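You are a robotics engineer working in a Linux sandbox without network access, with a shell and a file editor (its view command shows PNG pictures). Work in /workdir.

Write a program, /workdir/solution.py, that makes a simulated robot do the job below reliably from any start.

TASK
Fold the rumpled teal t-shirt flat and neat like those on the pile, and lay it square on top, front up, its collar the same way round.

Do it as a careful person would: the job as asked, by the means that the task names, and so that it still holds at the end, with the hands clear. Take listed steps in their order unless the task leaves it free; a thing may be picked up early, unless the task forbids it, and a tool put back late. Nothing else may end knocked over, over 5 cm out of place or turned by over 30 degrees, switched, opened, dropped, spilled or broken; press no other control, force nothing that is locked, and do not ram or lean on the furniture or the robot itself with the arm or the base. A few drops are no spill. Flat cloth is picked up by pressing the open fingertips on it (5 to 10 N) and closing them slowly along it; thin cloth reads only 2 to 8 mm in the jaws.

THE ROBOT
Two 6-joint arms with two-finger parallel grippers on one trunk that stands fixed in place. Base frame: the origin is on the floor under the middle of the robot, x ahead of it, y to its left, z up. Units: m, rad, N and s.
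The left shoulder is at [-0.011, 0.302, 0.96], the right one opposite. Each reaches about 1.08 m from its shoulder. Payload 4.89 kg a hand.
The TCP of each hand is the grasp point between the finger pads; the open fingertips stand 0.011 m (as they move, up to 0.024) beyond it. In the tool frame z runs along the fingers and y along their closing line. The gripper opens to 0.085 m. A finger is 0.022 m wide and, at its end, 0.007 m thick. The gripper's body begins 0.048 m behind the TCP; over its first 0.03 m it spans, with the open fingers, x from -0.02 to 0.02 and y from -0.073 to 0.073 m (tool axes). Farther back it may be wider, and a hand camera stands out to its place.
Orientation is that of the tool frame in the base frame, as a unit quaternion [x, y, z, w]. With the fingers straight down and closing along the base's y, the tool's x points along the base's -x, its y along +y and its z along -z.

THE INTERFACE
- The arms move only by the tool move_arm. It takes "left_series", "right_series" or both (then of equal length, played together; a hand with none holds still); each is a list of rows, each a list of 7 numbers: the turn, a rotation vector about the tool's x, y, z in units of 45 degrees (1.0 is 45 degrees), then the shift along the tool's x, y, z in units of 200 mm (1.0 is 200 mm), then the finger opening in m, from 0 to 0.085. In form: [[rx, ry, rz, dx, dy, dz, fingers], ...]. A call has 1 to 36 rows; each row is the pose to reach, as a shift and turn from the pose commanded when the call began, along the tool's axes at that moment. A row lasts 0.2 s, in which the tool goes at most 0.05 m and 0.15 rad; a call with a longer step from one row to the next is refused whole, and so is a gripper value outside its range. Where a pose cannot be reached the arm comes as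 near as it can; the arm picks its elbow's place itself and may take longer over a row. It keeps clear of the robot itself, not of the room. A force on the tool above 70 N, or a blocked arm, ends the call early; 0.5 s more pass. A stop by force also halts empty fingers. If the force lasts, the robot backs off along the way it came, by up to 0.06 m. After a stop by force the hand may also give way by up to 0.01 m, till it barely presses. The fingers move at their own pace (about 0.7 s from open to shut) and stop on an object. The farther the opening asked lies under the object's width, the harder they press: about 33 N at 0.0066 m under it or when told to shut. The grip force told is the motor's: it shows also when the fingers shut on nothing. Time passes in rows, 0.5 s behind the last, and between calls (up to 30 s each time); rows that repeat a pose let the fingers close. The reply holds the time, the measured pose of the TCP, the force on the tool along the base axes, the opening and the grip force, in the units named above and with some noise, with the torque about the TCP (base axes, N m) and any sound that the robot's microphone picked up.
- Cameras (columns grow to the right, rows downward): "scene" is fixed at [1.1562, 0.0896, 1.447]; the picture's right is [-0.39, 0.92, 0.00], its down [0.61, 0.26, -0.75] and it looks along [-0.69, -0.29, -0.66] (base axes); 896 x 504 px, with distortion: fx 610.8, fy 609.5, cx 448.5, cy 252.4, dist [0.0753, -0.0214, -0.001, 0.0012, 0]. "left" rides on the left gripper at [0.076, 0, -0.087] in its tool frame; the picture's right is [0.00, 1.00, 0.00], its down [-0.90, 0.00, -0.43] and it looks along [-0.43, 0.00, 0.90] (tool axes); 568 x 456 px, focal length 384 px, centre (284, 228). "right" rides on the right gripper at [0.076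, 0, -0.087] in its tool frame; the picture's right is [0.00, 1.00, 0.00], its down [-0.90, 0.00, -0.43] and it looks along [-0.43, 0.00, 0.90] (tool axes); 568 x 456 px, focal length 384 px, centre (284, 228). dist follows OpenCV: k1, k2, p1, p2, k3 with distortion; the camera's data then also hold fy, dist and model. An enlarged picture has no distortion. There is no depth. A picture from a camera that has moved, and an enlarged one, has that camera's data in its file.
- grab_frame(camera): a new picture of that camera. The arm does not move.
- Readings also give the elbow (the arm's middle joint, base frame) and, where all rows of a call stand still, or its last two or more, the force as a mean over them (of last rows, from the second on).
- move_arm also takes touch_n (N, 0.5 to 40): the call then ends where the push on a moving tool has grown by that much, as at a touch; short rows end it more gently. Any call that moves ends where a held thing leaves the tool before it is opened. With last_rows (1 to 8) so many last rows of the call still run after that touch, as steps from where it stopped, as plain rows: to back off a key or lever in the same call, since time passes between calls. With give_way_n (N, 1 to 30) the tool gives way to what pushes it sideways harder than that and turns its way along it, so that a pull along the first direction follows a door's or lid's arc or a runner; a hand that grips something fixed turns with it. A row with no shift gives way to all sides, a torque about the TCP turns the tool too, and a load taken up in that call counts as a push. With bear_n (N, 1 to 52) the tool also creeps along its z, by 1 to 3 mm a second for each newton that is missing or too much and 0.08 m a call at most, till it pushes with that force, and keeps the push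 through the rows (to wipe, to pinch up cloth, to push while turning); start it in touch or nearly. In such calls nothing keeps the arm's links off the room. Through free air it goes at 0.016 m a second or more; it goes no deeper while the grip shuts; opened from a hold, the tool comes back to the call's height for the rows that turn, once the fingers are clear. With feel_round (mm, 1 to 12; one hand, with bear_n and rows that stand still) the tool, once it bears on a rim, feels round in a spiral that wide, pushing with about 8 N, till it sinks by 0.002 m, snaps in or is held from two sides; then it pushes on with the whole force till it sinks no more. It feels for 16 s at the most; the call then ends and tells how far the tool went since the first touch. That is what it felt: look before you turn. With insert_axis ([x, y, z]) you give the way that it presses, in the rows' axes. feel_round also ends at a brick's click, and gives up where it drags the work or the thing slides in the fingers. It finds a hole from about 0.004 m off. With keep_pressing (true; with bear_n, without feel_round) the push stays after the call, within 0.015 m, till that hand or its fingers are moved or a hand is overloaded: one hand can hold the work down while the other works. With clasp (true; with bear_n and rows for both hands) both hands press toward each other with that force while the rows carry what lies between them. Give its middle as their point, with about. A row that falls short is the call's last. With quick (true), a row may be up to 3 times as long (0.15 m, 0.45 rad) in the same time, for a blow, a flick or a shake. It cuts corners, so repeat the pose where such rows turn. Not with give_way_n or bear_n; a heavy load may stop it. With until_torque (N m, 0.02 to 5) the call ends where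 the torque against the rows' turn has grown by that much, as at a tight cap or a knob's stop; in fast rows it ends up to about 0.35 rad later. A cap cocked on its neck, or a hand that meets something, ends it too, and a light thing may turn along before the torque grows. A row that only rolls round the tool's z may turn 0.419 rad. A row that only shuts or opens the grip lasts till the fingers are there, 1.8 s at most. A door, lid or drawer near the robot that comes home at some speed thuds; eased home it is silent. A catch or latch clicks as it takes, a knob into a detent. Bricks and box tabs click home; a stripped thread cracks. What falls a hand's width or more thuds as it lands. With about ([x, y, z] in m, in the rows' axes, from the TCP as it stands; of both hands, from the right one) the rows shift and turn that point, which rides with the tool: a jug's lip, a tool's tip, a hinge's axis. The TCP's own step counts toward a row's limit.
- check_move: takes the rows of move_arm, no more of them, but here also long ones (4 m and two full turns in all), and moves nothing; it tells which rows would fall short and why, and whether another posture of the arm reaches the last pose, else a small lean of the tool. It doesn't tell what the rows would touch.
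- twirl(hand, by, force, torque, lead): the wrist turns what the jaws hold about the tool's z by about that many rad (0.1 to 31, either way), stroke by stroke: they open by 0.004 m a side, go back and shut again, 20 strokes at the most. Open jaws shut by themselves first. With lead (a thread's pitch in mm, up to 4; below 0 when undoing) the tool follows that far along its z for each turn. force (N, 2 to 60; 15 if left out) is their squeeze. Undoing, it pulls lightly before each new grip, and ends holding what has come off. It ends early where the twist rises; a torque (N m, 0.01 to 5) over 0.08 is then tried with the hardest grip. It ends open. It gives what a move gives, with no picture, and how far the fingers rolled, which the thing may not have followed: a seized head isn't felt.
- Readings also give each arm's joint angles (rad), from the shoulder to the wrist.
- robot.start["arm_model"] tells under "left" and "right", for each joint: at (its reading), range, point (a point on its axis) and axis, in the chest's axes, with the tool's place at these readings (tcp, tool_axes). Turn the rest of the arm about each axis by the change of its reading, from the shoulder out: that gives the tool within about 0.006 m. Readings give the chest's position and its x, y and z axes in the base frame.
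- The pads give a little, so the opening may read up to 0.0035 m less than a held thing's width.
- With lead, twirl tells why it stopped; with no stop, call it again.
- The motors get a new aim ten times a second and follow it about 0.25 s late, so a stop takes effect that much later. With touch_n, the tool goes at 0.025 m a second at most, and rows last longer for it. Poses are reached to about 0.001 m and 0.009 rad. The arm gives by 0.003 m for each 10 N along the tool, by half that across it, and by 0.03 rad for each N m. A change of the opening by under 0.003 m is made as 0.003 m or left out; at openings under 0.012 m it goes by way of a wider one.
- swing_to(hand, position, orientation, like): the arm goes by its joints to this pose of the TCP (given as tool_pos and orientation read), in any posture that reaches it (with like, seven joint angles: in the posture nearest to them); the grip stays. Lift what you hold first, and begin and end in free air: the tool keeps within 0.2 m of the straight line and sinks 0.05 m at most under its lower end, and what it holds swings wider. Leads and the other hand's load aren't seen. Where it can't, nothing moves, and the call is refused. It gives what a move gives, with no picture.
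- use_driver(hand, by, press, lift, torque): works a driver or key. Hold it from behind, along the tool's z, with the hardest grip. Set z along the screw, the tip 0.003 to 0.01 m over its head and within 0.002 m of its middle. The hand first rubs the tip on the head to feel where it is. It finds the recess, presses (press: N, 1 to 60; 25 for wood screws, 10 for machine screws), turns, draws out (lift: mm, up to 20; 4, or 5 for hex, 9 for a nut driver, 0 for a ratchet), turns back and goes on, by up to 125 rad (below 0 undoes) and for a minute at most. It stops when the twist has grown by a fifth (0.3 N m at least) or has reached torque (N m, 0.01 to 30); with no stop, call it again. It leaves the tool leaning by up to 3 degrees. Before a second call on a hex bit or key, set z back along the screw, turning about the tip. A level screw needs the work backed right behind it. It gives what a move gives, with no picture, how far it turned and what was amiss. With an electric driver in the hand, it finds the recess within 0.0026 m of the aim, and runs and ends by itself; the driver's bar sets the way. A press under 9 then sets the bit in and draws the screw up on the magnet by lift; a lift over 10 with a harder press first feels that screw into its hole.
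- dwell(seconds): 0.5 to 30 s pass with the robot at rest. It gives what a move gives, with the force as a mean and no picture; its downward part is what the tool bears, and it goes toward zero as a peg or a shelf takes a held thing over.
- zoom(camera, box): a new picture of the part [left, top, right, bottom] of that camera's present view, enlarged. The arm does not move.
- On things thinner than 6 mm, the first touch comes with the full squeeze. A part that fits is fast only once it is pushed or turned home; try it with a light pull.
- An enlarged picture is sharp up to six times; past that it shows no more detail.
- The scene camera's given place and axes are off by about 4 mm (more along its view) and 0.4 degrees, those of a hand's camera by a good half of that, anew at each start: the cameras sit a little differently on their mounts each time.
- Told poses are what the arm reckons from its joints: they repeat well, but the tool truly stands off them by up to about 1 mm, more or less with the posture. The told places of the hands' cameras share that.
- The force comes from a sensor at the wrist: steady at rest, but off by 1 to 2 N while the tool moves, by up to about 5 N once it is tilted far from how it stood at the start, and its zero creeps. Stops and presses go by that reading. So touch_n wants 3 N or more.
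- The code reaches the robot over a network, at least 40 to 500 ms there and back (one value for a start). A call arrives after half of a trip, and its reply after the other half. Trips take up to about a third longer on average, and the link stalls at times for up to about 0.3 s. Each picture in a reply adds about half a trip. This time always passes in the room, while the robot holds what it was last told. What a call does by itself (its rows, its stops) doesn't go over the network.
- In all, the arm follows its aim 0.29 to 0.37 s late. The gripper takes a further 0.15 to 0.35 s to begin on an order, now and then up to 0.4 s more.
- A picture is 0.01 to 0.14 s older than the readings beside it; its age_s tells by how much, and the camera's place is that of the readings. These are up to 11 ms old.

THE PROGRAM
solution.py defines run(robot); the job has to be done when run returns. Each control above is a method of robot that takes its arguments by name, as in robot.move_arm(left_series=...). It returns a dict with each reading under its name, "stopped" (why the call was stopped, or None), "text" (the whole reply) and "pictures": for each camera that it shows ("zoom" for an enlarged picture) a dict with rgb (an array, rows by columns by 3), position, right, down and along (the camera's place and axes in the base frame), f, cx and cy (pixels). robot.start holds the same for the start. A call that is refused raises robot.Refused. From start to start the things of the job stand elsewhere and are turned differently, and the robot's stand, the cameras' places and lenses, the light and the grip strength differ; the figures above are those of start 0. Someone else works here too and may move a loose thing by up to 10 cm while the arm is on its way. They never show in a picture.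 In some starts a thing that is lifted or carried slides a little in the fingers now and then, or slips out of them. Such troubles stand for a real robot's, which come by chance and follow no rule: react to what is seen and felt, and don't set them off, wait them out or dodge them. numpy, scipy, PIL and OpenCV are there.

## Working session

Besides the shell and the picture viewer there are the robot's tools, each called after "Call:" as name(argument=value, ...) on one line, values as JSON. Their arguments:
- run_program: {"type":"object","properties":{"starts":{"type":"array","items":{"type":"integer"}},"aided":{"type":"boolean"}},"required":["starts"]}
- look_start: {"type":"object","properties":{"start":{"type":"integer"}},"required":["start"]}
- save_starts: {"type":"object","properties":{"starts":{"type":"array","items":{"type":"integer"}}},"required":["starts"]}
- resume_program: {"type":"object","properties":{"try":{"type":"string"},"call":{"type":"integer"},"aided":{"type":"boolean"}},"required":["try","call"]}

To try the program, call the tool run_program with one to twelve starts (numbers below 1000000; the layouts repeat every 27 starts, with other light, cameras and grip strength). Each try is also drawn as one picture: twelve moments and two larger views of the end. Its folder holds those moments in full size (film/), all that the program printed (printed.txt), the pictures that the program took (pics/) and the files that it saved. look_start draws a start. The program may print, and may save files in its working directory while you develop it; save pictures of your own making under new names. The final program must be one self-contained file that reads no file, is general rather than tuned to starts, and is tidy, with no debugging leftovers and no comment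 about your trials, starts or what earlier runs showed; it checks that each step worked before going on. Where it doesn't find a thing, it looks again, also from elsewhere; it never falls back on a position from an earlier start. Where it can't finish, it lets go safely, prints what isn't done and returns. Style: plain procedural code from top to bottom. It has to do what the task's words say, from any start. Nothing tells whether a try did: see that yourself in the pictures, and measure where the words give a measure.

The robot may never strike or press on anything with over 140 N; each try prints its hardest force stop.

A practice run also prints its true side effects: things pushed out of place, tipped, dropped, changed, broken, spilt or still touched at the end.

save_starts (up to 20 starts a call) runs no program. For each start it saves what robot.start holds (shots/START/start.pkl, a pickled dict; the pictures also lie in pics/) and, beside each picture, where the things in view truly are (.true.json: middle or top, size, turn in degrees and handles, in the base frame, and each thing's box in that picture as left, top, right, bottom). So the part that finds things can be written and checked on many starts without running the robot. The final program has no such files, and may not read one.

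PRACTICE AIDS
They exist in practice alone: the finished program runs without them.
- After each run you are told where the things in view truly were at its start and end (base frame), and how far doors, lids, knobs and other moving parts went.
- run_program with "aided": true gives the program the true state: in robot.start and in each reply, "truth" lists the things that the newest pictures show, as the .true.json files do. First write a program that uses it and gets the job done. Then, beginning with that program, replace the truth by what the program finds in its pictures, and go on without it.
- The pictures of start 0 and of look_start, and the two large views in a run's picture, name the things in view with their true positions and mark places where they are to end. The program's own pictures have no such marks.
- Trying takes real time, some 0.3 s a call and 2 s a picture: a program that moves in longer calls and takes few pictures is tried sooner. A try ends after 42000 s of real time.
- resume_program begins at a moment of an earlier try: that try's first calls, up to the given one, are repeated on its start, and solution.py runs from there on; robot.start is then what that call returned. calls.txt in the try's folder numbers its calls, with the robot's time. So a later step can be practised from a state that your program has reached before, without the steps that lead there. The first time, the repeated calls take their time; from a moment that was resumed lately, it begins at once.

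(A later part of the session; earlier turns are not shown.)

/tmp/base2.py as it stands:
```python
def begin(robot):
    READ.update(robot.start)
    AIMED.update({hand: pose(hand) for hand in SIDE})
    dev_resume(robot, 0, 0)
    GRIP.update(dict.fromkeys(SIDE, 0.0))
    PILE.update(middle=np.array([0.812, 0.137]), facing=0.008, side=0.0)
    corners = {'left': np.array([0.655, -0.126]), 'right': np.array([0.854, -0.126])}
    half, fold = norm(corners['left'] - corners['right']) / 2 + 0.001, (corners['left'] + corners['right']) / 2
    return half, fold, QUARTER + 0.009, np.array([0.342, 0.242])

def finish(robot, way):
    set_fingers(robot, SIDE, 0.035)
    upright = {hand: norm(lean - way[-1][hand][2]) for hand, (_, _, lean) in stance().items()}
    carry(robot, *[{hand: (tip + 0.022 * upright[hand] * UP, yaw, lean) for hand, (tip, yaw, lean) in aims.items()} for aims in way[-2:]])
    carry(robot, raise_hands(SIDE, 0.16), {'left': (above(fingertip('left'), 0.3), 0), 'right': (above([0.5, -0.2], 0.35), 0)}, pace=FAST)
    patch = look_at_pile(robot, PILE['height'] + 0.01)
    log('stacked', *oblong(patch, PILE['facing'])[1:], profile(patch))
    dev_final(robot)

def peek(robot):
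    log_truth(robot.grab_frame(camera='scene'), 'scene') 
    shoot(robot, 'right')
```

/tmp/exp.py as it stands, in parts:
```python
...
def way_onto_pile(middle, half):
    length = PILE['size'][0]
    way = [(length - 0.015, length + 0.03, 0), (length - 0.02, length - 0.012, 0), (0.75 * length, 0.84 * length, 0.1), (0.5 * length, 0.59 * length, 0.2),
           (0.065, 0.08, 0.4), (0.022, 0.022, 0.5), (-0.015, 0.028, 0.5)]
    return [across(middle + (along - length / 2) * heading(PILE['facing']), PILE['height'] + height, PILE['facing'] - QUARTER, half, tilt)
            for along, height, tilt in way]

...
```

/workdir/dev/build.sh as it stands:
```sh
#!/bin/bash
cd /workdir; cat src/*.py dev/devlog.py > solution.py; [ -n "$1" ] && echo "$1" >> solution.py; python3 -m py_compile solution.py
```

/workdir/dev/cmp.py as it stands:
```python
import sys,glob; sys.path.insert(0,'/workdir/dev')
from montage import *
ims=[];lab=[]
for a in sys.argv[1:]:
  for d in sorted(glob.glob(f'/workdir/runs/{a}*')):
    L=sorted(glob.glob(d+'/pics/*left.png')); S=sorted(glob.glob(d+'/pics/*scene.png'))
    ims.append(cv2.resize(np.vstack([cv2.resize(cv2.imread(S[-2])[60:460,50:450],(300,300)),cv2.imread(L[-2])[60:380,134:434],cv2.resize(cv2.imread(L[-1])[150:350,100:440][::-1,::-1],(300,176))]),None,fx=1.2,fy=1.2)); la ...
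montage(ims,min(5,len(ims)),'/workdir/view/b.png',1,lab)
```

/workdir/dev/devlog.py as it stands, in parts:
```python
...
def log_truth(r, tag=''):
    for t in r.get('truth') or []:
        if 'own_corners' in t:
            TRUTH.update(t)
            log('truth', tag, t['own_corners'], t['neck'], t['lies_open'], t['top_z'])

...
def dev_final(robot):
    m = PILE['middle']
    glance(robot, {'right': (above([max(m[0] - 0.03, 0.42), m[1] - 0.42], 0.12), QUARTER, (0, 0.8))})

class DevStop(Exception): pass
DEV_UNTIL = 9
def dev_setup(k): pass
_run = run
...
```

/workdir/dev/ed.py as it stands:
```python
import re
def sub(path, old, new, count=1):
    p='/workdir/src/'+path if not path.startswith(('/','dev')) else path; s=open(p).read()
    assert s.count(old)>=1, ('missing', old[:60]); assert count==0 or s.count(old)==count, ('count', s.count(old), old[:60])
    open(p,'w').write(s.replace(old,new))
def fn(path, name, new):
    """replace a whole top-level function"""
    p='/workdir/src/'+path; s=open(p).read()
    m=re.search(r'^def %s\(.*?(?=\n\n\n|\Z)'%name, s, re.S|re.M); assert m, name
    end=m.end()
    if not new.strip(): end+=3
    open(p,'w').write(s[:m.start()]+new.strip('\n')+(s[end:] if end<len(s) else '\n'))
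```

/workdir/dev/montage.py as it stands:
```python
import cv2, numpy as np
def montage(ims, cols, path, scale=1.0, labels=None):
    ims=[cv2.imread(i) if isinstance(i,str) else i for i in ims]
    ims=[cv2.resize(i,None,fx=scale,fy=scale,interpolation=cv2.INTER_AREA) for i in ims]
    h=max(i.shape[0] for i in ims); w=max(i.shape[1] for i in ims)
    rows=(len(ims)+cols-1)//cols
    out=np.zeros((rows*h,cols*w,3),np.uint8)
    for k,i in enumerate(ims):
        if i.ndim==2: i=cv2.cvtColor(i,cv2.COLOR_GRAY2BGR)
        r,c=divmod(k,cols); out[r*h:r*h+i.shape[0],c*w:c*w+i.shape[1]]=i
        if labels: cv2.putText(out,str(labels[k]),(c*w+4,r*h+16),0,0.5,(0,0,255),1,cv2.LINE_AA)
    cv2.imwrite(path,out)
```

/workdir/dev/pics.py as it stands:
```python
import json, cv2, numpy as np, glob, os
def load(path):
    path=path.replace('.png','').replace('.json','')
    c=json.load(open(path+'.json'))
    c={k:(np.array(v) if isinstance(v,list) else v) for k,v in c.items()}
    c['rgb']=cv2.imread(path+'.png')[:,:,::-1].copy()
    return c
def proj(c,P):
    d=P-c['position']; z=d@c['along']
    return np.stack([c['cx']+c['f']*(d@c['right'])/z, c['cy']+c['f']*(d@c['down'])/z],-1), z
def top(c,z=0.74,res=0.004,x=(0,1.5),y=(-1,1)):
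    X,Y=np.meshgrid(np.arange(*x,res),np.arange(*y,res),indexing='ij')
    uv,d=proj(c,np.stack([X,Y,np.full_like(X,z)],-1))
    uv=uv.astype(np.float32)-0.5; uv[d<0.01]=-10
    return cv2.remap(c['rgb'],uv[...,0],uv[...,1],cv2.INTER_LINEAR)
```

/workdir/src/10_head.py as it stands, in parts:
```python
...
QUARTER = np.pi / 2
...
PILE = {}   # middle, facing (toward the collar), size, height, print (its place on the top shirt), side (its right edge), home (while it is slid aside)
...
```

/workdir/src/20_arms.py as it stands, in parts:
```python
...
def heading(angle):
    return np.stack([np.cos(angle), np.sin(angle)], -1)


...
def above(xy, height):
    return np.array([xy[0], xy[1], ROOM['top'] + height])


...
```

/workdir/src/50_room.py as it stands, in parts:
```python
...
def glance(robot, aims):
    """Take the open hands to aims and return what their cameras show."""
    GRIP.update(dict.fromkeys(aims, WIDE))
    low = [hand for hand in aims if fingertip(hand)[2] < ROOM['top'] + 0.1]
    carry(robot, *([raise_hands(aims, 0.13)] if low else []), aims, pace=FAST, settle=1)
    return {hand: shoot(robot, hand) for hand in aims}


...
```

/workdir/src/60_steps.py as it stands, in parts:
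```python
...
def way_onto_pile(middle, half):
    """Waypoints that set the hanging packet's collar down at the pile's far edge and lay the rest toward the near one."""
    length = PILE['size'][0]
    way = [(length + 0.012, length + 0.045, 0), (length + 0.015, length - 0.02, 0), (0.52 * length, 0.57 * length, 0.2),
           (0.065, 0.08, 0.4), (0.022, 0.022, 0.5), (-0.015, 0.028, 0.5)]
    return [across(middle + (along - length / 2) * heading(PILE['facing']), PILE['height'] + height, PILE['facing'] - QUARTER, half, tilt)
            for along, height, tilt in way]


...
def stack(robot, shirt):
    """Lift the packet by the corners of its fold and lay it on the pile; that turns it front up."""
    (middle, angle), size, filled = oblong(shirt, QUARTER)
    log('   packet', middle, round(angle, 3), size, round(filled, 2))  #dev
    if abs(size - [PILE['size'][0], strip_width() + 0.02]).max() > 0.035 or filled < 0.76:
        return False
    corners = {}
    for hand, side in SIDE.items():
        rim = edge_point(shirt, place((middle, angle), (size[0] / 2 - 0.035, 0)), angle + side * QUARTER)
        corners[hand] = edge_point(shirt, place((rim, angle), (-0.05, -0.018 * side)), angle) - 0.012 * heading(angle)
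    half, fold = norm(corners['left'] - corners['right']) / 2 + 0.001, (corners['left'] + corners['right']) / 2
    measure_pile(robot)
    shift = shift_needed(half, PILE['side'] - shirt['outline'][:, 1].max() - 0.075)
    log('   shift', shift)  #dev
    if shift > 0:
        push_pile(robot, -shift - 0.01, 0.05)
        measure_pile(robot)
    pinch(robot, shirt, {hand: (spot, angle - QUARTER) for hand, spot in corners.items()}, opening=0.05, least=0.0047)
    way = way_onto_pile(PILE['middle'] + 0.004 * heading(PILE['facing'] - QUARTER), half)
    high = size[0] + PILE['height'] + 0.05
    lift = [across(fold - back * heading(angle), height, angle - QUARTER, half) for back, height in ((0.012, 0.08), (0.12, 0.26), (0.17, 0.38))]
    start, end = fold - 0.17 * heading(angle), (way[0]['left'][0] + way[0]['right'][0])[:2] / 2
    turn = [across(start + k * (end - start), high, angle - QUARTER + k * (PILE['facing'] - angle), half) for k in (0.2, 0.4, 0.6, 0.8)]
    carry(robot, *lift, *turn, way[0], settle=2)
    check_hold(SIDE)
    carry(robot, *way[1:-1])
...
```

View /workdir/view/b.png

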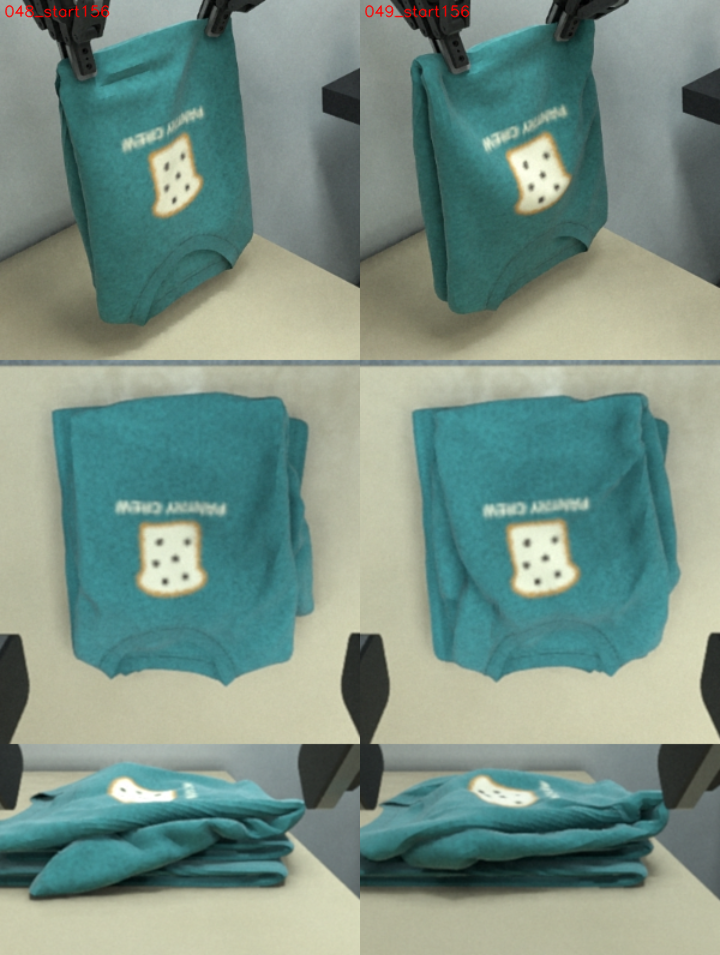

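```bash
cd /workdir && cat > dev/sides.py <<'EOF'
import sys,glob; sys.path.insert(0,'/workdir/dev')
from montage import *
from pics import load
ims=[];lab=[]
for a in sys.argv[1:]:
  for d in sorted(glob.glob(f'/workdir/runs/{a}*')):
    S=[f for f in sorted(glob.glob(d+'/pics/*right.png')) if load(f)['along'][1]>0.55]
    if S:
      ims.append(np.vstack([cv2.resize(cv2.imread(f)[150:456,60:500][::-1,::-1],(360,250)) for f in (S[0],S[-1])])); lab.append(d.split('/')[-1])
montage(ims,min(5,len(ims)),'/workdir/view/b.png',1,lab)
EOF
python3 dev/sides.py 045_start156 042_start135 042_start144 045_start153 042_start137; python3 - <<'EOF'
import json,glob
f=glob.glob('/workdir/shots/0/pics/*scene.true.json')[0]; print(open(f).read()[:900])
EOF
```

```text
{"time_s": 0.0, "things": [{"name": "rumpled teal t-shirt", "centre": [0.845, -0.211, 0.783], "corners": [[0.735, -0.31, 0.743], [0.95, -0.306, 0.742], [0.953, -0.18, 0.785], [0.75, -0.095, 0.75]], "top_z": 0.905, "own_corners": [[0.723, -0.163, 0.745], [0.872, -0.208, 0.747], [0.72, -0.288, 0.742], [0.789, -0.126, 0.741]], "lies_open": 0.14, "neck": [0.964, -0.29, 0.746], "box": [210, 369, 445, 507]}]}
```

View /workdir/view/b.png

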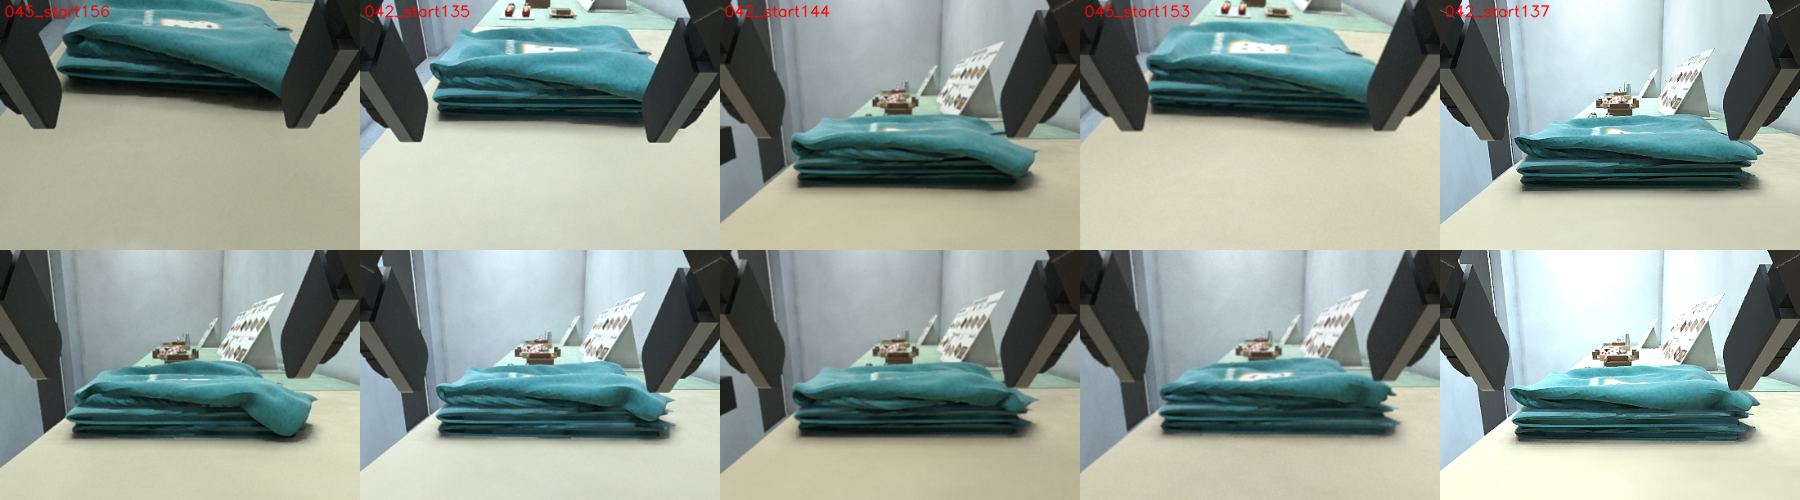

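```bash
cd /workdir && sed -i "s/t\['lies_open'\], t\['top_z'\])/t['lies_open'], t['top_z'])\n            if t['neck'][2] > 0.77 and t['top_z'] < 0.86: log('corners', t['corners'])/" dev/devlog.py && python3 - <<'EOF'
s=open('/tmp/exp.py').read()
s=s.replace("[(length - 0.015, length + 0.03, 0), (length - 0.02, length - 0.012, 0), (0.75 * length, 0.84 * length, 0.1), (0.5 * length, 0.59 * length, 0.2),","[(length + 0.012, length + 0.035, 0), (length + 0.015, length - 0.02, 0), (0.82 * length, 0.85 * length, 0.1), (0.52 * length, 0.59 * length, 0.2),")
open('/tmp/exp.py','w').write(s)
EOF
dev/build.sh "$(cat /tmp/base2.py /tmp/exp.py; echo 'INB, DEEP, OPEN = 0.007, 0.0, 0.05')"
```

```text
(no output)
```

Call:
resume_program(try="045_start156", call=76, aided=true)

```text
start 156: the program ran to its end; ended at 168 s after 15 calls; force stops 0; side effects: shirt pile was pushed out of place; picture: runs/050_start156/film.png
truly, at the start (base frame, m): rumpled teal t-shirt middle [0.798, -0.27, 0.783], its own corners (two of the hem, then the upper outer ends) [[0.67, -0.237, 0.745], [0.824, -0.263, 0.747], [0.684, -0.362, 0.742], [0.73, -0.192, 0.741]], the middle of its top edge [0.925, -0.332, 0.746], 14% lying open
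truly, at the end (base frame, m): rumpled teal t-shirt middle [0.801, 0.141, 0.793], its own corners (two of the hem, then the upper outer ends) [[0.91, 0.32, 0.746], [0.955, 0.058, 0.789], [0.893, 0.17, 0.796], [0.895, 0.111, 0.785]], the middle of its top edge [0.978, 0.126, 0.781], 29% lying open; folded teal t-shirt middle [0.838, 0.15, 0.749], turned -91.0 degrees; folded teal t-shirt middle [0.818, 0.129, 0.769], turned -89.0 degrees
```

```bash
cd /workdir && dev/build.sh "$(cat /tmp/base2.py /tmp/exp.py; echo 'INB, DEEP, OPEN = 0.002, 0.008, 0.062')"
```

```text
(no output)
```

Call:
resume_program(try="045_start156", call=76, aided=true)

```text
start 156: the program ran to its end; ended at 169 s after 15 calls; force stops 0; side effects: shirt pile was pushed out of place; picture: runs/051_start156/film.png
truly, at the start (base frame, m): rumpled teal t-shirt middle [0.798, -0.27, 0.783], its own corners (two of the hem, then the upper outer ends) [[0.67, -0.237, 0.745], [0.824, -0.263, 0.747], [0.684, -0.362, 0.742], [0.73, -0.192, 0.741]], the middle of its top edge [0.925, -0.332, 0.746], 14% lying open
truly, at the end (base frame, m): rumpled teal t-shirt middle [0.787, 0.137, 0.795], its own corners (two of the hem, then the upper outer ends) [[0.932, 0.227, 0.783], [0.938, 0.051, 0.785], [0.888, 0.182, 0.798], [0.859, 0.096, 0.786]], the middle of its top edge [0.962, 0.124, 0.781], 27% lying open; folded teal t-shirt middle [0.838, 0.15, 0.749], turned -91.0 degrees; folded teal t-shirt middle [0.818, 0.129, 0.769], turned -89.0 degrees
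```

```bash
cd /workdir; for r in 050 051; do dev/lg ${r}_start156 0 999 180 | grep -v 'w\.0[38]'; done; python3 dev/cmp.py 050 051
```

```text
138.8] pinch [.662 -.126 .009 .009] [.847 -.126 .009 .009] .0
141.8] move 10 q l [.663 -.128 .747] ln[.12 -.01] off[1 -1 4]11 F[-.9, .4, 5.9] w.0505 r [.848 -.128 .746] ln[-.12 -.] off[1 -2 3]10 F[-2.3, .9, 7.0] w.0508 
144.7] move 1 l [.663 -.129 .75] ln[.13 -.01] off[1 -2 7]12 F[.1, -1.3, 10.7] w.0089 r [.849 -.128 .749] ln[-.11 -.] off[2 -2 6]11 F[-.8, -.9, 12.6] w.0073 
148.0] move 11 l [.662 -.297 1.121] ln[.31 -.32] off[0 0 1]3 F[-.4, -.2, -.1] w.0076 r [.849 -.297 1.119] ln[.02 -.01] off[0 -2 -1]8 F[-1.3, .3, -.5] w.0067 
148.0] truth scene [[.665, -.316, .817], [.839, -.296, .809], [.688, -.287, .894], [.817, -.294, .906]] [.77, -.275, .793] .06 1.144
152.8] move 19 l [.998 .228 1.162] ln[.57 -.14] off[0 0 -1]5 F[-1.0, -.6, .2] w.0073 r [1.001 .039 1.161] ln[.87 .44] off[1 -2 -2]5 F[-2.3, 3.2, -.5] w.0065 
152.8] truth scene [[.984, .261, .849], [.984, .049, .848], [1.003, .177, .929], [1.001, .095, .922]] [1.032, .12, .838] .08 1.183
157.1] move 16 l [.659 .224 .801] ln[.5 -.] off[1 -1 0]7 F[.2, -.1, 1.1] w.0067 r [.661 .037 .8] ln[.5 -.] off[1 -1 0]7 F[1.1, 1.3, 1.6] w.0065 
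163.9] stacked [.358 .311] .8574778329463051 (([-.18 , .177]), [[-140, -138, -137, -139, -140, -140], [142, 144, 151, 169, 169, 150]])
167.4] truth right [[.91, .32, .746], [.955, .058, .789], [.893, .17, .796], [.895, .111, .785]] [.978, .126, .781] .29 .828
167.4] corners [[.633, .245, .807], [.644, .021, .803], [.967, .008, .808], [.954, .284, .782]]
138.8] pinch [.657 -.134 .009 .009] [.852 -.134 .009 .009] .0
141.8] move 10 q l [.658 -.136 .745] ln[.06 -.01] off[0 -2 2]10 F[-.9, .0, 4.5] w.0624 r [.853 -.136 .744] ln[-.12 -.01] off[1 -2 1]11 F[-.7, .6, 3.8] w.0624 
146.1] move 1 l [.659 -.136 .749] ln[.07 -.02] off[2 -2 7]17 F[-.4, -.7, 12.9] w.0089 r [.854 -.137 .748] ln[-.12 -.01] off[2 -2 6]8 F[-.4, -.1, 12.4] w.0076 
149.3] move 11 l [.657 -.304 1.121] ln[.27 -.37] off[-1 1 1]3 F[-.4, -.2, -.1] w.0084 r [.854 -.305 1.119] ln[.02 .02] off[0 -2 -1]5 F[-1.1, .6, -.2] w.0073 
149.3] truth scene [[.699, -.319, .831], [.827, -.303, .822], [.676, -.296, .912], [.818, -.3, .932]] [.765, -.288, .811] .06 1.152
154.5] move 21 l [.998 .233 1.162] ln[.58 -.09] off[0 0 0]4 F[-1.1, -1.1, -.1] w.0081 r [1.001 .034 1.161] ln[.87 .42] off[2 -2 -1]7 F[-1.5, 3.0, -.4] w.0067 
154.5] truth scene [[.975, .216, .865], [.984, .05, .864], [1.01, .18, .936], [1.008, .082, .961]] [1.019, .115, .853] .07 1.189
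158.8] move 16 l [.66 .229 .8] ln[.5 .] off[1 -1 0]2 F[.3, .2, 1.7] w.0084 r [.662 .032 .799] ln[.5 -.] off[2 -2 -1]6 F[.3, .6, 1.7] w.0067 
165.5] stacked [.352 .288] .9054608585858589 (([-.186, .163]), [[-140, -138, -139, -139, -142, -142], [142, 140, 139, 143, 145, 140]])
168.3] truth right [[.932, .227, .783], [.938, .051, .785], [.888, .182, .798], [.859, .096, .786]] [.962, .124, .781] .27 .825
168.3] corners [[.631, .249, .801], [.63, .026, .801], [.952, .001, .794], [.94, .266, .798]]
```

View /workdir/view/b.png

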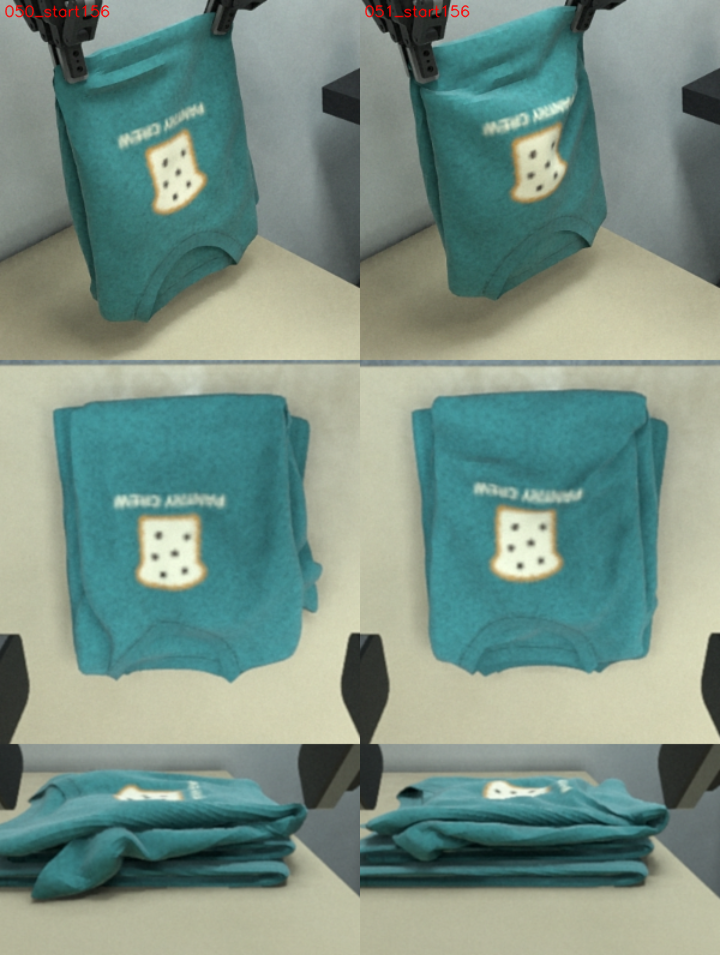

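```bash
cd /workdir && grep -h -e '\] pile' -e 'top shirt' -e back runs/045_start156/log.txt | cut -c1-100; for d in runs/04[25]_*; do echo $d $(grep -h '\] pile' $d/log.txt | awk '{print $NF}'); done; python3 - <<'EOF'
exec(open('dev/ed.py').read())
sub('60_steps.py',"""    way = [(length + 0.012, length + 0.045, 0), (length + 0.015, length - 0.02, 0), (0.52 * length, 0.57 * length, 0.2),
           (0.065, 0.08, 0.4), (0.022, 0.022, 0.5), (-0.015, 0.028, 0.5)]""","""    way = [(length + 0.012, length + 0.03, 0), (length + 0.015, length - 0.02 - DEV_BITE, 0), (0.52 * length + DEV_BITE / 2, 0.57 * length, 0.2),
           (0.065 + DEV_BITE, 0.08, 0.4), (0.022 + DEV_BITE, 0.022, 0.5), (-0.015, 0.028, 0.5)]""")
sub('60_steps.py',"angle) - 0.012 * heading(angle)","angle) - (0.012 + 0.57 * DEV_BITE) * heading(angle)")
sub('60_steps.py',"/ 2 + 0.001, (corners","/ 2 + DEV_PULL, (corners")
sub('60_steps.py',"opening=0.05, least=0.0047","opening=0.05 + 0.86 * DEV_BITE, least=0.0053")
sub('dev/devlog.py','''    glance(robot, {'right': (above([max(m[0] - 0.03, 0.42), m[1] - 0.42], 0.12), QUARTER, (0, 0.8))})''','''    glance(robot, {'right': (above([max(m[0] - 0.03, 0.42), m[1] - 0.42], 0.12), QUARTER, (0, 0.8))})

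def dev_left(robot):
    m = PILE['middle']
    glance(robot, {'left': (above([max(m[0] - 0.03, 0.42), m[1] + 0.36], 0.17), -QUARTER, (0, -0.6))})''')
EOF
cat > /tmp/var.py <<'EOF'
DEV_ROUNDS = 8
def take_off(robot): raise DevStop()
def dev_setup(k): globals().update(DEV_BITE=(0.014, 0.007)[k % 2], DEV_PULL=0.005)
_flaw, _square_up = flaw, square_up
def square_up(robot):
    patch = _square_up(robot)
    if PILE['middle'][1] < 0.3: dev_left(robot)
    return patch
EOF
sed -i "/unpatted/d" src/60_steps.py; rm -rf /tmp/variants; dev/build.sh "$(cat /tmp/var.py)"
```

```text
[   23   22.0] room {'top': 0.74, 'wall': -0.596, 'back': 1.272, 'edge': 0.592} 0.0384
[   25   24.2] pile [0.807 0.487] 0.017 [0.349 0.276]
[   25   24.2]    top shirt [0. 0.]
[ 1674  127.8] pile [0.807 0.487] 0.018 [0.349 0.277]
[ 1674  127.8]    top shirt [ 0.001 -0.   ]
[ 1685  138.6] pile [0.812 0.137] 0.008 [0.35 0.29]
[ 1685  138.6]    top shirt [ 0.002 -0.008]
[ 2544  224.5]    back [ 0.006 -0.   ] -0.005
runs/042_start135 0.277] 0.277] 0.277]
runs/042_start136 0.277] 0.277] 0.278]
runs/042_start137 0.276] 0.276] 0.277]
runs/042_start138 0.278] 0.278]
runs/042_start139 0.278] 0.278] 0.278]
runs/042_start140 0.276] 0.276] 0.276]
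runs/042_start141 0.281] 0.282] 0.281]
runs/042_start142 0.276] 0.276] 0.277] 0.282] 0.276]
runs/042_start143 0.281] 0.282] 0.281]
runs/042_start144 0.277] 0.277]
runs/042_start145 0.276] 0.276] 0.276]
runs/042_start146 ] ] ]
runs/045_start147 0.278] 0.279] 0.279]
runs/045_start148 0.276] 0.276] 0.277]
runs/045_start149 0.279] ] 0.281]
runs/045_start150 0.278] 0.278]
runs/045_start151 0.279] 0.279]
runs/045_start152 0.276] 0.276] 0.275]
runs/045_start153 0.277] 0.276] 0.277]
runs/045_start154 ] 0.279] 0.281]
runs/045_start155 0.276] 0.275] 0.275] 0.274] 0.274]
runs/045_start156 0.276] 0.277] 0.29]
runs/045_start157 0.276] 0.276] 0.276]
runs/045_start159 0.278] 0.278] ]
```

Call:
run_program(starts=[158,160,161,162,163,164,167,168,169,170,172,183], aided=true)

```text
start 158: the program ran to its end; ended at 223 s after 115 calls; force stops 0; side effects: none; picture: runs/052_start158/film.png
truly, at the start (base frame, m): rumpled teal t-shirt middle [0.797, -0.197, 0.783], its own corners (two of the hem, then the upper outer ends) [[0.667, -0.173, 0.745], [0.823, -0.188, 0.747], [0.689, -0.296, 0.742], [0.725, -0.124, 0.741]], the middle of its top edge [0.929, -0.251, 0.746], 14% lying open
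truly, at the end (base frame, m): rumpled teal t-shirt middle [0.784, 0.482, 0.792], its own corners (two of the hem, then the upper outer ends) [[0.946, 0.523, 0.787], [0.95, 0.387, 0.788], [0.851, 0.556, 0.793], [0.86, 0.433, 0.784]], the middle of its top edge [0.948, 0.453, 0.783], 26% lying open
The shirt lies folded on the pile.

start 160: the program ran to its end; ended at 243 s after 118 calls; force stops 0; side effects: none; picture: runs/052_start160/film.png
truly, at the start (base frame, m): rumpled teal t-shirt middle [0.542, -0.314, 0.783], its own corners (two of the hem, then the upper outer ends) [[0.42, -0.364, 0.745], [0.559, -0.293, 0.747], [0.504, -0.456, 0.742], [0.442, -0.292, 0.741]], the middle of its top edge [0.682, -0.289, 0.746], 14% lying open
truly, at the end (base frame, m): rumpled teal t-shirt middle [0.507, 0.434, 0.791], its own corners (two of the hem, then the upper outer ends) [[0.647, 0.525, 0.783], [0.651, 0.339, 0.784], [0.622, 0.472, 0.788], [0.575, 0.41, 0.786]], the middle of its top edge [0.689, 0.436, 0.781], 29% lying open; folded teal t-shirt middle [0.519, 0.435, 0.769], turned -89.0 degrees; folded teal t-shirt middle [0.536, 0.435, 0.749], turned -91.0 degrees
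The shirt lies folded on the pile.

start 161: the program ran to its end; ended at 188 s after 97 calls; force stops 0; side effects: none; picture: runs/052_start161/film.png
truly, at the start (base frame, m): rumpled teal t-shirt middle [0.474, -0.334, 0.783], its own corners (two of the hem, then the upper outer ends) [[0.345, -0.303, 0.745], [0.5, -0.327, 0.747], [0.36, -0.427, 0.742], [0.406, -0.257, 0.741]], the middle of its top edge [0.602, -0.395, 0.746], 14% lying open
truly, at the end (base frame, m): rumpled teal t-shirt middle [0.486, 0.437, 0.792], its own corners (two of the hem, then the upper outer ends) [[0.632, 0.519, 0.784], [0.634, 0.372, 0.785], [0.575, 0.472, 0.802], [0.566, 0.398, 0.793]], the middle of its top edge [0.661, 0.431, 0.781], 27% lying open; folded teal t-shirt middle [0.513, 0.436, 0.769], turned -89.0 degrees; folded teal t-shirt middle [0.531, 0.441, 0.749], turned -91.0 degrees
The shirt lies folded on the pile.

start 162: the program ran to its end; ended at 221 s after 110 calls; force stops 0; side effects: none; picture: runs/052_start162/film.png
truly, at the start (base frame, m): rumpled teal t-shirt middle [0.845, -0.212, 0.783], its own corners (two of the hem, then the upper outer ends) [[0.723, -0.163, 0.745], [0.872, -0.209, 0.747], [0.72, -0.288, 0.742], [0.789, -0.126, 0.741]], the middle of its top edge [0.964, -0.291, 0.746], 14% lying open
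truly, at the end (base frame, m): rumpled teal t-shirt middle [0.803, 0.485, 0.793], its own corners (two of the hem, then the upper outer ends) [[0.96, 0.59, 0.788], [0.945, 0.419, 0.785], [0.906, 0.525, 0.791], [0.889, 0.468, 0.784]], the middle of its top edge [0.977, 0.451, 0.781], 27% lying open
Folding it again: the collar is not in the middle

start 163: the program ran to its end; ended at 245 s after 114 calls; force stops 0; side effects: none; picture: runs/052_start163/film.png
truly, at the start (base frame, m): rumpled teal t-shirt middle [0.752, -0.239, 0.783], its own corners (two of the hem, then the upper outer ends) [[0.622, -0.264, 0.745], [0.773, -0.222, 0.747], [0.687, -0.371, 0.742], [0.658, -0.197, 0.741]], the middle of its top edge [0.894, -0.242, 0.746], 14% lying open
truly, at the end (base frame, m): rumpled teal t-shirt middle [0.804, 0.496, 0.793], its own corners (two of the hem, then the upper outer ends) [[0.969, 0.597, 0.793], [0.942, 0.391, 0.786], [0.904, 0.537, 0.788], [0.892, 0.474, 0.786]], the middle of its top edge [0.965, 0.492, 0.782], 26% lying open
Folding it again: the shirt stands out over the pile

start 164: the program ran to its end; ended at 258 s after 131 calls; force stops 0; side effects: none; picture: runs/052_start164/film.png
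truly, at the start (base frame, m): rumpled teal t-shirt middle [0.654, -0.161, 0.783], its own corners (two of the hem, then the upper outer ends) [[0.524, -0.179, 0.745], [0.676, -0.145, 0.747], [0.582, -0.289, 0.742], [0.563, -0.114, 0.741]], the middle of its top edge [0.796, -0.172, 0.746], 14% lying open
truly, at the end (base frame, m): rumpled teal t-shirt middle [0.647, 0.49, 0.791], its own corners (two of the hem, then the upper outer ends) [[0.802, 0.554, 0.785], [0.824, 0.392, 0.781], [0.729, 0.551, 0.798], [0.712, 0.437, 0.784]], the middle of its top edge [0.815, 0.474, 0.781], 27% lying open; folded teal t-shirt middle [0.67, 0.486, 0.769], turned -89.0 degrees; folded teal t-shirt middle [0.686, 0.484, 0.749], turned -91.0 degrees
Looking again: stopped in row 1 (left hand): the held thing left the tool; the commanded pose is now the measured one
The shirt lies folded on the pile.

start 167: the program ran to its end; ended at 209 s after 110 calls; force stops 0; side effects: none; picture: runs/052_start167/film.png
truly, at the start (base frame, m): rumpled teal t-shirt middle [0.82, -0.2, 0.783], its own corners (two of the hem, then the upper outer ends) [[0.688, -0.201, 0.745], [0.844, -0.186, 0.747], [0.733, -0.318, 0.742], [0.735, -0.142, 0.741]], the middle of its top edge [0.959, -0.227, 0.746], 14% lying open
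truly, at the end (base frame, m): rumpled teal t-shirt middle [0.793, 0.493, 0.793], its own corners (two of the hem, then the upper outer ends) [[0.938, 0.569, 0.788], [0.945, 0.434, 0.792], [0.851, 0.557, 0.805], [0.887, 0.456, 0.784]], the middle of its top edge [0.961, 0.478, 0.781], 25% lying open
The shirt lies folded on the pile.

start 168: the program ran to its end; ended at 223 s after 119 calls; force stops 0; side effects: none; picture: runs/052_start168/film.png
truly, at the start (base frame, m): rumpled teal t-shirt middle [0.776, -0.24, 0.783], its own corners (two of the hem, then the upper outer ends) [[0.644, -0.253, 0.745], [0.798, -0.225, 0.747], [0.699, -0.365, 0.742], [0.686, -0.19, 0.741]], the middle of its top edge [0.917, -0.256, 0.746], 14% lying open
truly, at the end (base frame, m): rumpled teal t-shirt middle [0.744, 0.436, 0.792], its own corners (two of the hem, then the upper outer ends) [[0.918, 0.534, 0.785], [0.914, 0.383, 0.784], [0.834, 0.496, 0.793], [0.81, 0.384, 0.789]], the middle of its top edge [0.905, 0.432, 0.783], 25% lying open; folded teal t-shirt middle [0.771, 0.434, 0.769], turned -89.0 degrees
The shirt lies folded on the pile.

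start 169: the program ran to its end; ended at 205 s after 107 calls; force stops 0; side effects: none; picture: runs/052_start169/film.png
truly, at the start (base frame, m): rumpled teal t-shirt middle [0.403, -0.271, 0.783], its own corners (two of the hem, then the upper outer ends) [[0.284, -0.215, 0.745], [0.43, -0.27, 0.747], [0.273, -0.34, 0.742], [0.352, -0.183, 0.741]], the middle of its top edge [0.516, -0.357, 0.746], 14% lying open
truly, at the end (base frame, m): rumpled teal t-shirt middle [0.402, 0.491, 0.791], its own corners (two of the hem, then the upper outer ends) [[0.536, 0.566, 0.781], [0.558, 0.432, 0.781], [0.494, 0.574, 0.798], [0.457, 0.439, 0.795]], the middle of its top edge [0.588, 0.495, 0.781], 27% lying open; folded teal t-shirt middle [0.42, 0.486, 0.769], turned -89.0 degrees; folded teal t-shirt middle [0.437, 0.48, 0.749], turned -91.0 degrees
The shirt lies folded on the pile.

start 170: the program ran to its end; ended at 244 s after 112 calls; force stops 0; side effects: none; picture: runs/052_start170/film.png
truly, at the start (base frame, m): rumpled teal t-shirt middle [0.813, -0.177, 0.783], its own corners (two of the hem, then the upper outer ends) [[0.684, -0.149, 0.745], [0.839, -0.169, 0.747], [0.702, -0.273, 0.742], [0.744, -0.102, 0.741]], the middle of its top edge [0.943, -0.235, 0.746], 14% lying open
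truly, at the end (base frame, m): rumpled teal t-shirt middle [0.797, 0.484, 0.792], its own corners (two of the hem, then the upper outer ends) [[0.95, 0.542, 0.791], [0.959, 0.4, 0.784], [0.869, 0.549, 0.796], [0.865, 0.437, 0.784]], the middle of its top edge [0.968, 0.454, 0.781], 26% lying open
The shirt lies folded on the pile.

start 172: the program ran to its end; ended at 271 s after 123 calls; force stops 0; side effects: none; picture: runs/052_start172/film.png
truly, at the start (base frame, m): rumpled teal t-shirt middle [0.716, -0.304, 0.783], its own corners (two of the hem, then the upper outer ends) [[0.584, -0.313, 0.745], [0.739, -0.289, 0.747], [0.636, -0.427, 0.742], [0.628, -0.251, 0.741]], the middle of its top edge [0.857, -0.324, 0.746], 14% lying open
truly, at the end (base frame, m): rumpled teal t-shirt middle [0.715, 0.437, 0.792], its own corners (two of the hem, then the upper outer ends) [[0.85, 0.526, 0.784], [0.849, 0.344, 0.782], [0.842, 0.445, 0.787], [0.782, 0.405, 0.787]], the middle of its top edge [0.889, 0.467, 0.781], 29% lying open; folded teal t-shirt middle [0.721, 0.435, 0.769], turned -89.0 degrees
The shirt lies folded on the pile.

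start 183: the program ran to its end; ended at 207 s after 107 calls; force stops 0; side effects: none; picture: runs/052_start183/film.png
truly, at the start (base frame, m): rumpled teal t-shirt middle [0.798, -0.27, 0.783], its own corners (two of the hem, then the upper outer ends) [[0.67, -0.238, 0.745], [0.824, -0.263, 0.747], [0.683, -0.362, 0.742], [0.73, -0.192, 0.741]], the middle of its top edge [0.925, -0.333, 0.746], 14% lying open
truly, at the end (base frame, m): rumpled teal t-shirt middle [0.799, 0.487, 0.792], its own corners (two of the hem, then the upper outer ends) [[0.944, 0.551, 0.783], [0.955, 0.4, 0.787], [0.912, 0.509, 0.789], [0.87, 0.463, 0.784]], the middle of its top edge [0.974, 0.489, 0.781], 28% lying open
The shirt lies folded on the pile.
```

```bash
cd /workdir; dev/res 052 'packet|stacked|corners|print off|collar off|TROUB|FAULT' | cut -c1-230; python3 dev/centre.py 052; cat > dev/fin.py <<'EOF'
import sys,glob; sys.path.insert(0,'/workdir/dev')
from montage import *
from pics import load
ims=[];lab=[]
for d in sorted(glob.glob(f'/workdir/runs/{sys.argv[1]}_*')):
    L=sorted(glob.glob(d+'/pics/*left.png')); R=sorted(glob.glob(d+'/pics/*right.png'))
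    ls=[f for f in L[-3:] if load(f)['along'][1]<-0.55]; rs=[f for f in R[-2:] if load(f)['along'][1]>0.55]; t=[f for f in L if f not in ls][-1]
    side=lambda fs,a: cv2.resize(cv2.imread(fs[-1])[a:a+170,100:460][::-1,::-1],(300,141)) if fs else np.zeros((141,300,3),np.uint8)
    ims.append(np.vstack([cv2.imread(t)[50:360,134:434],side(rs,185),side(ls,150)])); lab.append(d.split('/')[-1])
montage(ims,6,'/workdir/view/b.png',1,lab)
EOF
python3 dev/fin.py 052
```

```text
052_start158 0.594} 0.0384  variant 4 1
 packet [ .754 -.287] 1.508 [.34 .249] .91
 stacked [.353 .304] .8724 (([-.186, .166]), [[-136, -137, -145, -150, -158, -161], [142, 140, 139, 140, 140, 141]])
 corners [[.621, .062, .793], [.944, .011, .783], [.949, .284, .783], [.64, .283, .788]]
 stacked [.352 .3 ] .8838 (([-.184, .166]), [[-136, -137, -143, -148, -152, -157], [142, 140, 139, 140, 140, 141]])
 stacked [.353 .296] .8857 (([-.184, .168]), [[-136, -135, -143, -146, -148, -153], [142, 140, 139, 142, 140, 141]])
 stacked [.352 .292] .8982 (([-.186, .166]), [[-136, -135, -141, -144, -146, -149], [142, 140, 139, 140, 140, 141]])
 print off [-.02 -.014]
 collar off [.174 .014] .0026
 FAULT None
 corners [[.615, .382, .792], [.936, .351, .786], [.941, .608, .782], [.632, .603, .788]]
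052_start160 0.296} 0.0387  variant 5 1
 packet [ .719 -.3 ] 1.571 [.346 .268] .89
 stacked [.372 .32 ] .8424 (([-.183, .189]), [[-134, -138, -146, -155, -161, -162], [135, 136, 143, 149, 155, 155]])
 corners [[.343, .51, .799], [.347, .258, .803], [.669, .23, .769], [.651, .542, .796]]
 stacked [.373 .308] .8566 (([-.183, .189]), [[-133, -138, -144, -153, -159, -159], [135, 134, 141, 145, 147, 147]])
 stacked [.37 .303] .8710 (([-.184, .187]), [[-134, -136, -142, -149, -153, -153], [135, 135, 141, 145, 147, 147]])
 stacked [.372 .3 ] .8740 (([-.183, .189]), [[-133, -138, -144, -149, -151, -151], [135, 135, 141, 145, 146, 148]])
 print off [ .008 -.013]
 collar off [ .185 -.001] .0011
 FAULT None
 corners [[.349, .567, .799], [.346, .315, .803], [.664, .283, .768], [.659, .58, .802]]
052_start161 0.292} 0.0387  variant 0 1
 packet [ .711 -.301] 1.541 [.348 .26 ] .9
 stacked [.362 .296] .8705 (([-.193, .17 ]), [[-135, -135, -136, -141, -144, -144], [134, 133, 136, 139, 146, 150]])
 corners [[.323, .562, .794], [.33, .318, .794], [.655, .308, .786], [.635, .587, .798]]
 stacked [.362 .29 ] .8815 (([-.193, .17 ]), [[-134, -133, -136, -141, -144, -144], [134, 131, 134, 139, 141, 144]])
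 print off [-.007 -.009]
 collar off [ .179 -.011] .0027
 FAULT None
 corners [[.323, .562, .794], [.33, .318, .794], [.655, .307, .786], [.633, .581, .794]]
052_start162 0.594} 0.0384  variant 9 1
 packet [ .758 -.272] 1.564 [.347 .249] .9
 stacked [.362 .307] .8456 (([-.183, .183]), [[-133, -133, -136, -148, -158, -159], [135, 134, 134, 138, 143, 145]])
 corners [[.636, .027, .799], [.958, .009, .779], [.962, .287, .8], [.649, .268, .788]]
 stacked [.366 .296] .8582 (([-.184, .185]), [[-133, -132, -132, -144, -148, -149], [135, 134, 134, 138, 144, 145]])
 stacked [.364 .294] .8634 (([-.184, .183]), [[-134, -132, -134, -142, -145, -145], [135, 134, 132, 138, 144, 145]])
 print off [-.002 -.022]
 collar off [ .173 -.032] .0018
 FAULT the collar is not in the middle
052_start163 0.594} 0.038  variant 1 1
 packet [ .755 -.28 ] 1.563 [.338 .246] .91
 stacked [.341 .316] .8451 (([-.177, .162]), [[-133, -133, -131, -134, -141, -142], [133, 136, 146, 159, 171, 172]])
 corners [[.638, .258, .789], [.651, .026, .794], [.954, .028, .789], [.952, .316, .78]]
 stacked [.341 .315] .8420 (([-.177, .162]), [[-133, -131, -132, -134, -143, -143], [133, 134, 146, 157, 163, 170]])
 stacked [.341 .311] .8527 (([-.177, .162]), [[-132, -131, -131, -134, -141, -142], [133, 135, 146, 157, 163, 168]])
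 stacked [.341 .307] .8590 (([-.177, .162]), [[-132, -131, -131, -134, -141, -142], [133, 134, 144, 155, 159, 164]])
 print off [-.007 -.006]
 FAULT the shirt stands out over the pile
052_start164 0.446} 0.0385  variant 8 1
 TROUBLE stopped in row 1 (left hand): the held thing left the tool; the commanded pose is now the measured one
 packet [ .741 -.272] 1.571 [.346 .256] .89
 stacked [.359 .308] .8714 (([-.185, .174]), [[-136, -135, -142, -148, -155, -156], [135, 138, 144, 147, 150, 149]])
 corners [[.48, .479, .801], [.491, .231, .791], [.822, .224, .787], [.781, .512, .789]]
 stacked [.358 .296] .8902 (([-.185, .174]), [[-136, -135, -142, -148, -149, -150], [135, 138, 141, 143, 141, 142]])
 stacked [.359 .293] .8970 (([-.185, .172]), [[-136, -135, -142, -147, -149, -149], [134, 138, 142, 142, 141, 142]])
 print off [-.018 -.011]
 collar off [ .181 -.004] .0025
 FAULT None
 corners [[.485, .615, .801], [.49, .367, .791], [.82, .358, .796], [.793, .625, .814]]
052_start167 0.594} 0.0389  variant 11 
 packet [ .755 -.282] 1.536 [.34 .253] .87
 stacked [.351 .286] .8855 (([-.183, .168]), [[-134, -133, -132, -134, -133, -133], [135, 134, 135, 144, 148, 151]])
 corners [[.633, .268, .805], [.65, .032, .803], [.949, .035, .793], [.943, .307, .807]]
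 stacked [.35 .279] .8981 (([-.183, .168]), [[-133, -132, -132, -133, -133, -133], [135, 134, 133, 138, 139, 143]])
 print off [-.009 -.007]
 collar off [ .174 -.009] .0028
 FAULT None
 corners [[.632, .604, .806], [.643, .368, .802], [.943, .364, .793], [.943, .625, .808]]
052_start168 0.548} 0.0388  variant 10 
 packet [ .736 -.307] 1.563 [.344 .249] .89
 stacked [.353 .295] .8661 (([-.185, .166]), [[-134, -133, -132, -132, -138, -141], [133, 132, 134, 140, 148, 152]])
 corners [[.584, .326, .804], [.589, .089, .794], [.892, .08, .788], [.91, .365, .791]]
 stacked [.353 .29 ] .8717 (([-.185, .166]), [[-134, -133, -131, -134, -138, -141], [133, 132, 132, 139, 141, 147]])
 stacked [.354 .287] .8793 (([-.185, .166]), [[-133, -133, -131, -134, -138, -141], [133, 132, 134, 140, 141, 145]])
 print off [-.023 -.01 ]
 collar off [ .176 -.007] .0028
 FAULT None
 corners [[.588, .549, .805], [.585, .313, .793], [.887, .293, .788], [.913, .57, .796]]
052_start169 0.196} 0.0389  variant 7 1
 packet [ .623 -.27 ] 1.553 [.353 .261] .91
 stacked [.369 .287] .8699 (([-.184, .183]), [[-133, -132, -133, -137, -144, -141], [132, 131, 133, 137, 141, 139]])
 corners [[.236, .217, .797], [.254, -.012, .79], [.584, -.014, .78], [.56, .259, .789]]
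 print off [ .002 -.009]
 collar off [.183 .001] .0012
 FAULT None
 corners [[.234, .6, .797], [.246, .371, .789], [.576, .36, .78], [.56, .633, .789]]
052_start170 0.594} 0.0383  variant 2 1
 packet [ .759 -.285] 1.563 [.337 .255] .89
 stacked [.36 .296] .8689 (([-.179, .181]), [[-135, -134, -140, -146, -152, -153], [133, 132, 135, 140, 143, 143]])
 corners [[.642, .036, .794], [.961, .012, .787], [.972, .254, .809], [.641, .265, .802]]
 stacked [.36 .292] .8735 (([-.178, .181]), [[-135, -134, -140, -144, -146, -149], [133, 132, 135, 139, 143, 143]])
 stacked [.36 .288] .8812 (([-.178, .181]), [[-134, -133, -138, -142, -142, -141], [135, 132, 136, 141, 143, 143]])
 print off [-.004 -.015]
 collar off [.172 .006] .0026
 FAULT None
 corners [[.638, .602, .802], [.633, .373, .794], [.952, .348, .788], [.967, .585, .81]]
052_start172 0.494} 0.0386  variant 6 1
 packet [ .741 -.293] 1.563 [.345 .255] .9
 stacked [.368 .32 ] .8333 (([-.187, .19 ]), [[-133, -135, -139, -145, -154, -156], [135, 136, 143, 153, 161, 165]])
 corners [[.527, .409, .799], [.558, .172, .801], [.891, .161, .794], [.842, .469, .792]]
 stacked [.367 .306] .8588 (([-.188, .19 ]), [[-133, -135, -139, -143, -146, -147], [134, 136, 141, 149, 153, 157]])
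 stacked [.368 .301] .8632 (([-.186, .192]), [[-133, -135, -140, -143, -143, -145], [134, 136, 140, 148, 149, 151]])
 stacked [.367 .299] .8695 (([-.188, .19 ]), [[-133, -135, -139, -143, -143, -143], [134, 134, 140, 147, 149, 151]])
 print off [.003 .004]
 collar off [.18 .02] .0010
 FAULT None
 corners [[.531, .553, .799], [.556, .315, .8], [.885, .296, .794], [.854, .59, .795]]
052_start183 0.596} 0.0366  variant 3 1
 packet [ .757 -.281] 1.563 [.346 .251] .9
 stacked [.361 .303] .8531 (([-.184, .175]), [[-135, -136, -141, -147, -151, -154], [134, 132, 132, 140, 146, 147]])
 corners [[.645, .267, .794], [.645, .028, .791], [.974, .026, .781], [.949, .299, .802]]
 stacked [.361 .289] .8767 (([-.184, .175]), [[-135, -136, -138, -140, -139, -141], [134, 132, 134, 140, 147, 147]])
 print off [ .002 -.01 ]
 collar off [ .177 -.002] .0011
 FAULT None
 corners [[.643, .608, .794], [.638, .369, .791], [.973, .369, .793], [.949, .631, .802]]
052_start158   edge 0.59 half 0.117 width 0.230 taper -0.026 | packet neck-mid -0.009 ang -0.063 W 0.249 | grips [0.0072, 0.0079] | neck y -0.040  edges -161 142  neck-edge centre -0.031
052_start160   edge 0.30 half 0.121 width 0.243 taper -0.027 | packet neck-mid -0.004 ang 0.000 W 0.268 | grips [0.0072, 0.0064] | neck y -0.001  edges -162 155  neck-edge centre 0.003
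052_start161   edge 0.29 half 0.120 width 0.245 taper -0.022 | packet neck-mid -0.005 ang -0.030 W 0.260 | grips [0.0084, 0.0076] | neck y -0.009  edges -144 150  neck-edge centre -0.012
052_start162   edge 0.59 half 0.112 width 0.231 taper -0.046 | packet neck-mid -0.002 ang -0.007 W 0.249 | grips [0.0064, 0.0081] | neck y -0.038  edges -159 145  neck-edge centre -0.031
052_start163   edge 0.59 half 0.111 width 0.231 taper -0.033 | packet neck-mid 0.003 ang -0.008 W 0.246 | grips [0.0068, 0.0064] | neck y 0.004  edges -142 172  neck-edge centre -0.011
052_start164   edge 0.45 half 0.126 width 0.238 taper -0.041 | packet neck-mid 0.003 ang 0.000 W 0.256 | grips [0.0089, 0.0072] | neck y -0.013  edges -156 150  neck-edge centre -0.010
052_start167   edge 0.59 half 0.120 width 0.228 taper -0.050 | packet neck-mid -0.007 ang -0.035 W 0.253 | grips [0.0072, 0.0068] | neck y -0.007  edges -134 151  neck-edge centre -0.016
052_start168   edge 0.55 half 0.120 width 0.232 taper -0.021 | packet neck-mid -0.003 ang -0.008 W 0.249 | grips [0.0072, 0.0084] | neck y -0.002  edges -141 152  neck-edge centre -0.007
052_start169   edge 0.20 half 0.116 width 0.236 taper -0.039 | packet neck-mid -0.002 ang -0.018 W 0.261 | grips [0.0077, 0.0073] | neck y 0.005  edges -144 141  neck-edge centre 0.006
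052_start170   edge 0.59 half 0.115 width 0.233 taper -0.046 | packet neck-mid -0.004 ang -0.008 W 0.255 | grips [0.0067, 0.0065] | neck y -0.034  edges -153 143  neck-edge centre -0.029
052_start172   edge 0.49 half 0.126 width 0.239 taper -0.025 | packet neck-mid -0.001 ang -0.008 W 0.255 | grips [0.0092, 0.0073] | neck y 0.029  edges -156 165  neck-edge centre 0.025
052_start183   edge 0.60 half 0.122 width 0.238 taper -0.038 | packet neck-mid 0.001 ang -0.008 W 0.251 | grips [0.0076, 0.0068] | neck y -0.001  edges -154 147  neck-edge centre 0.002
```

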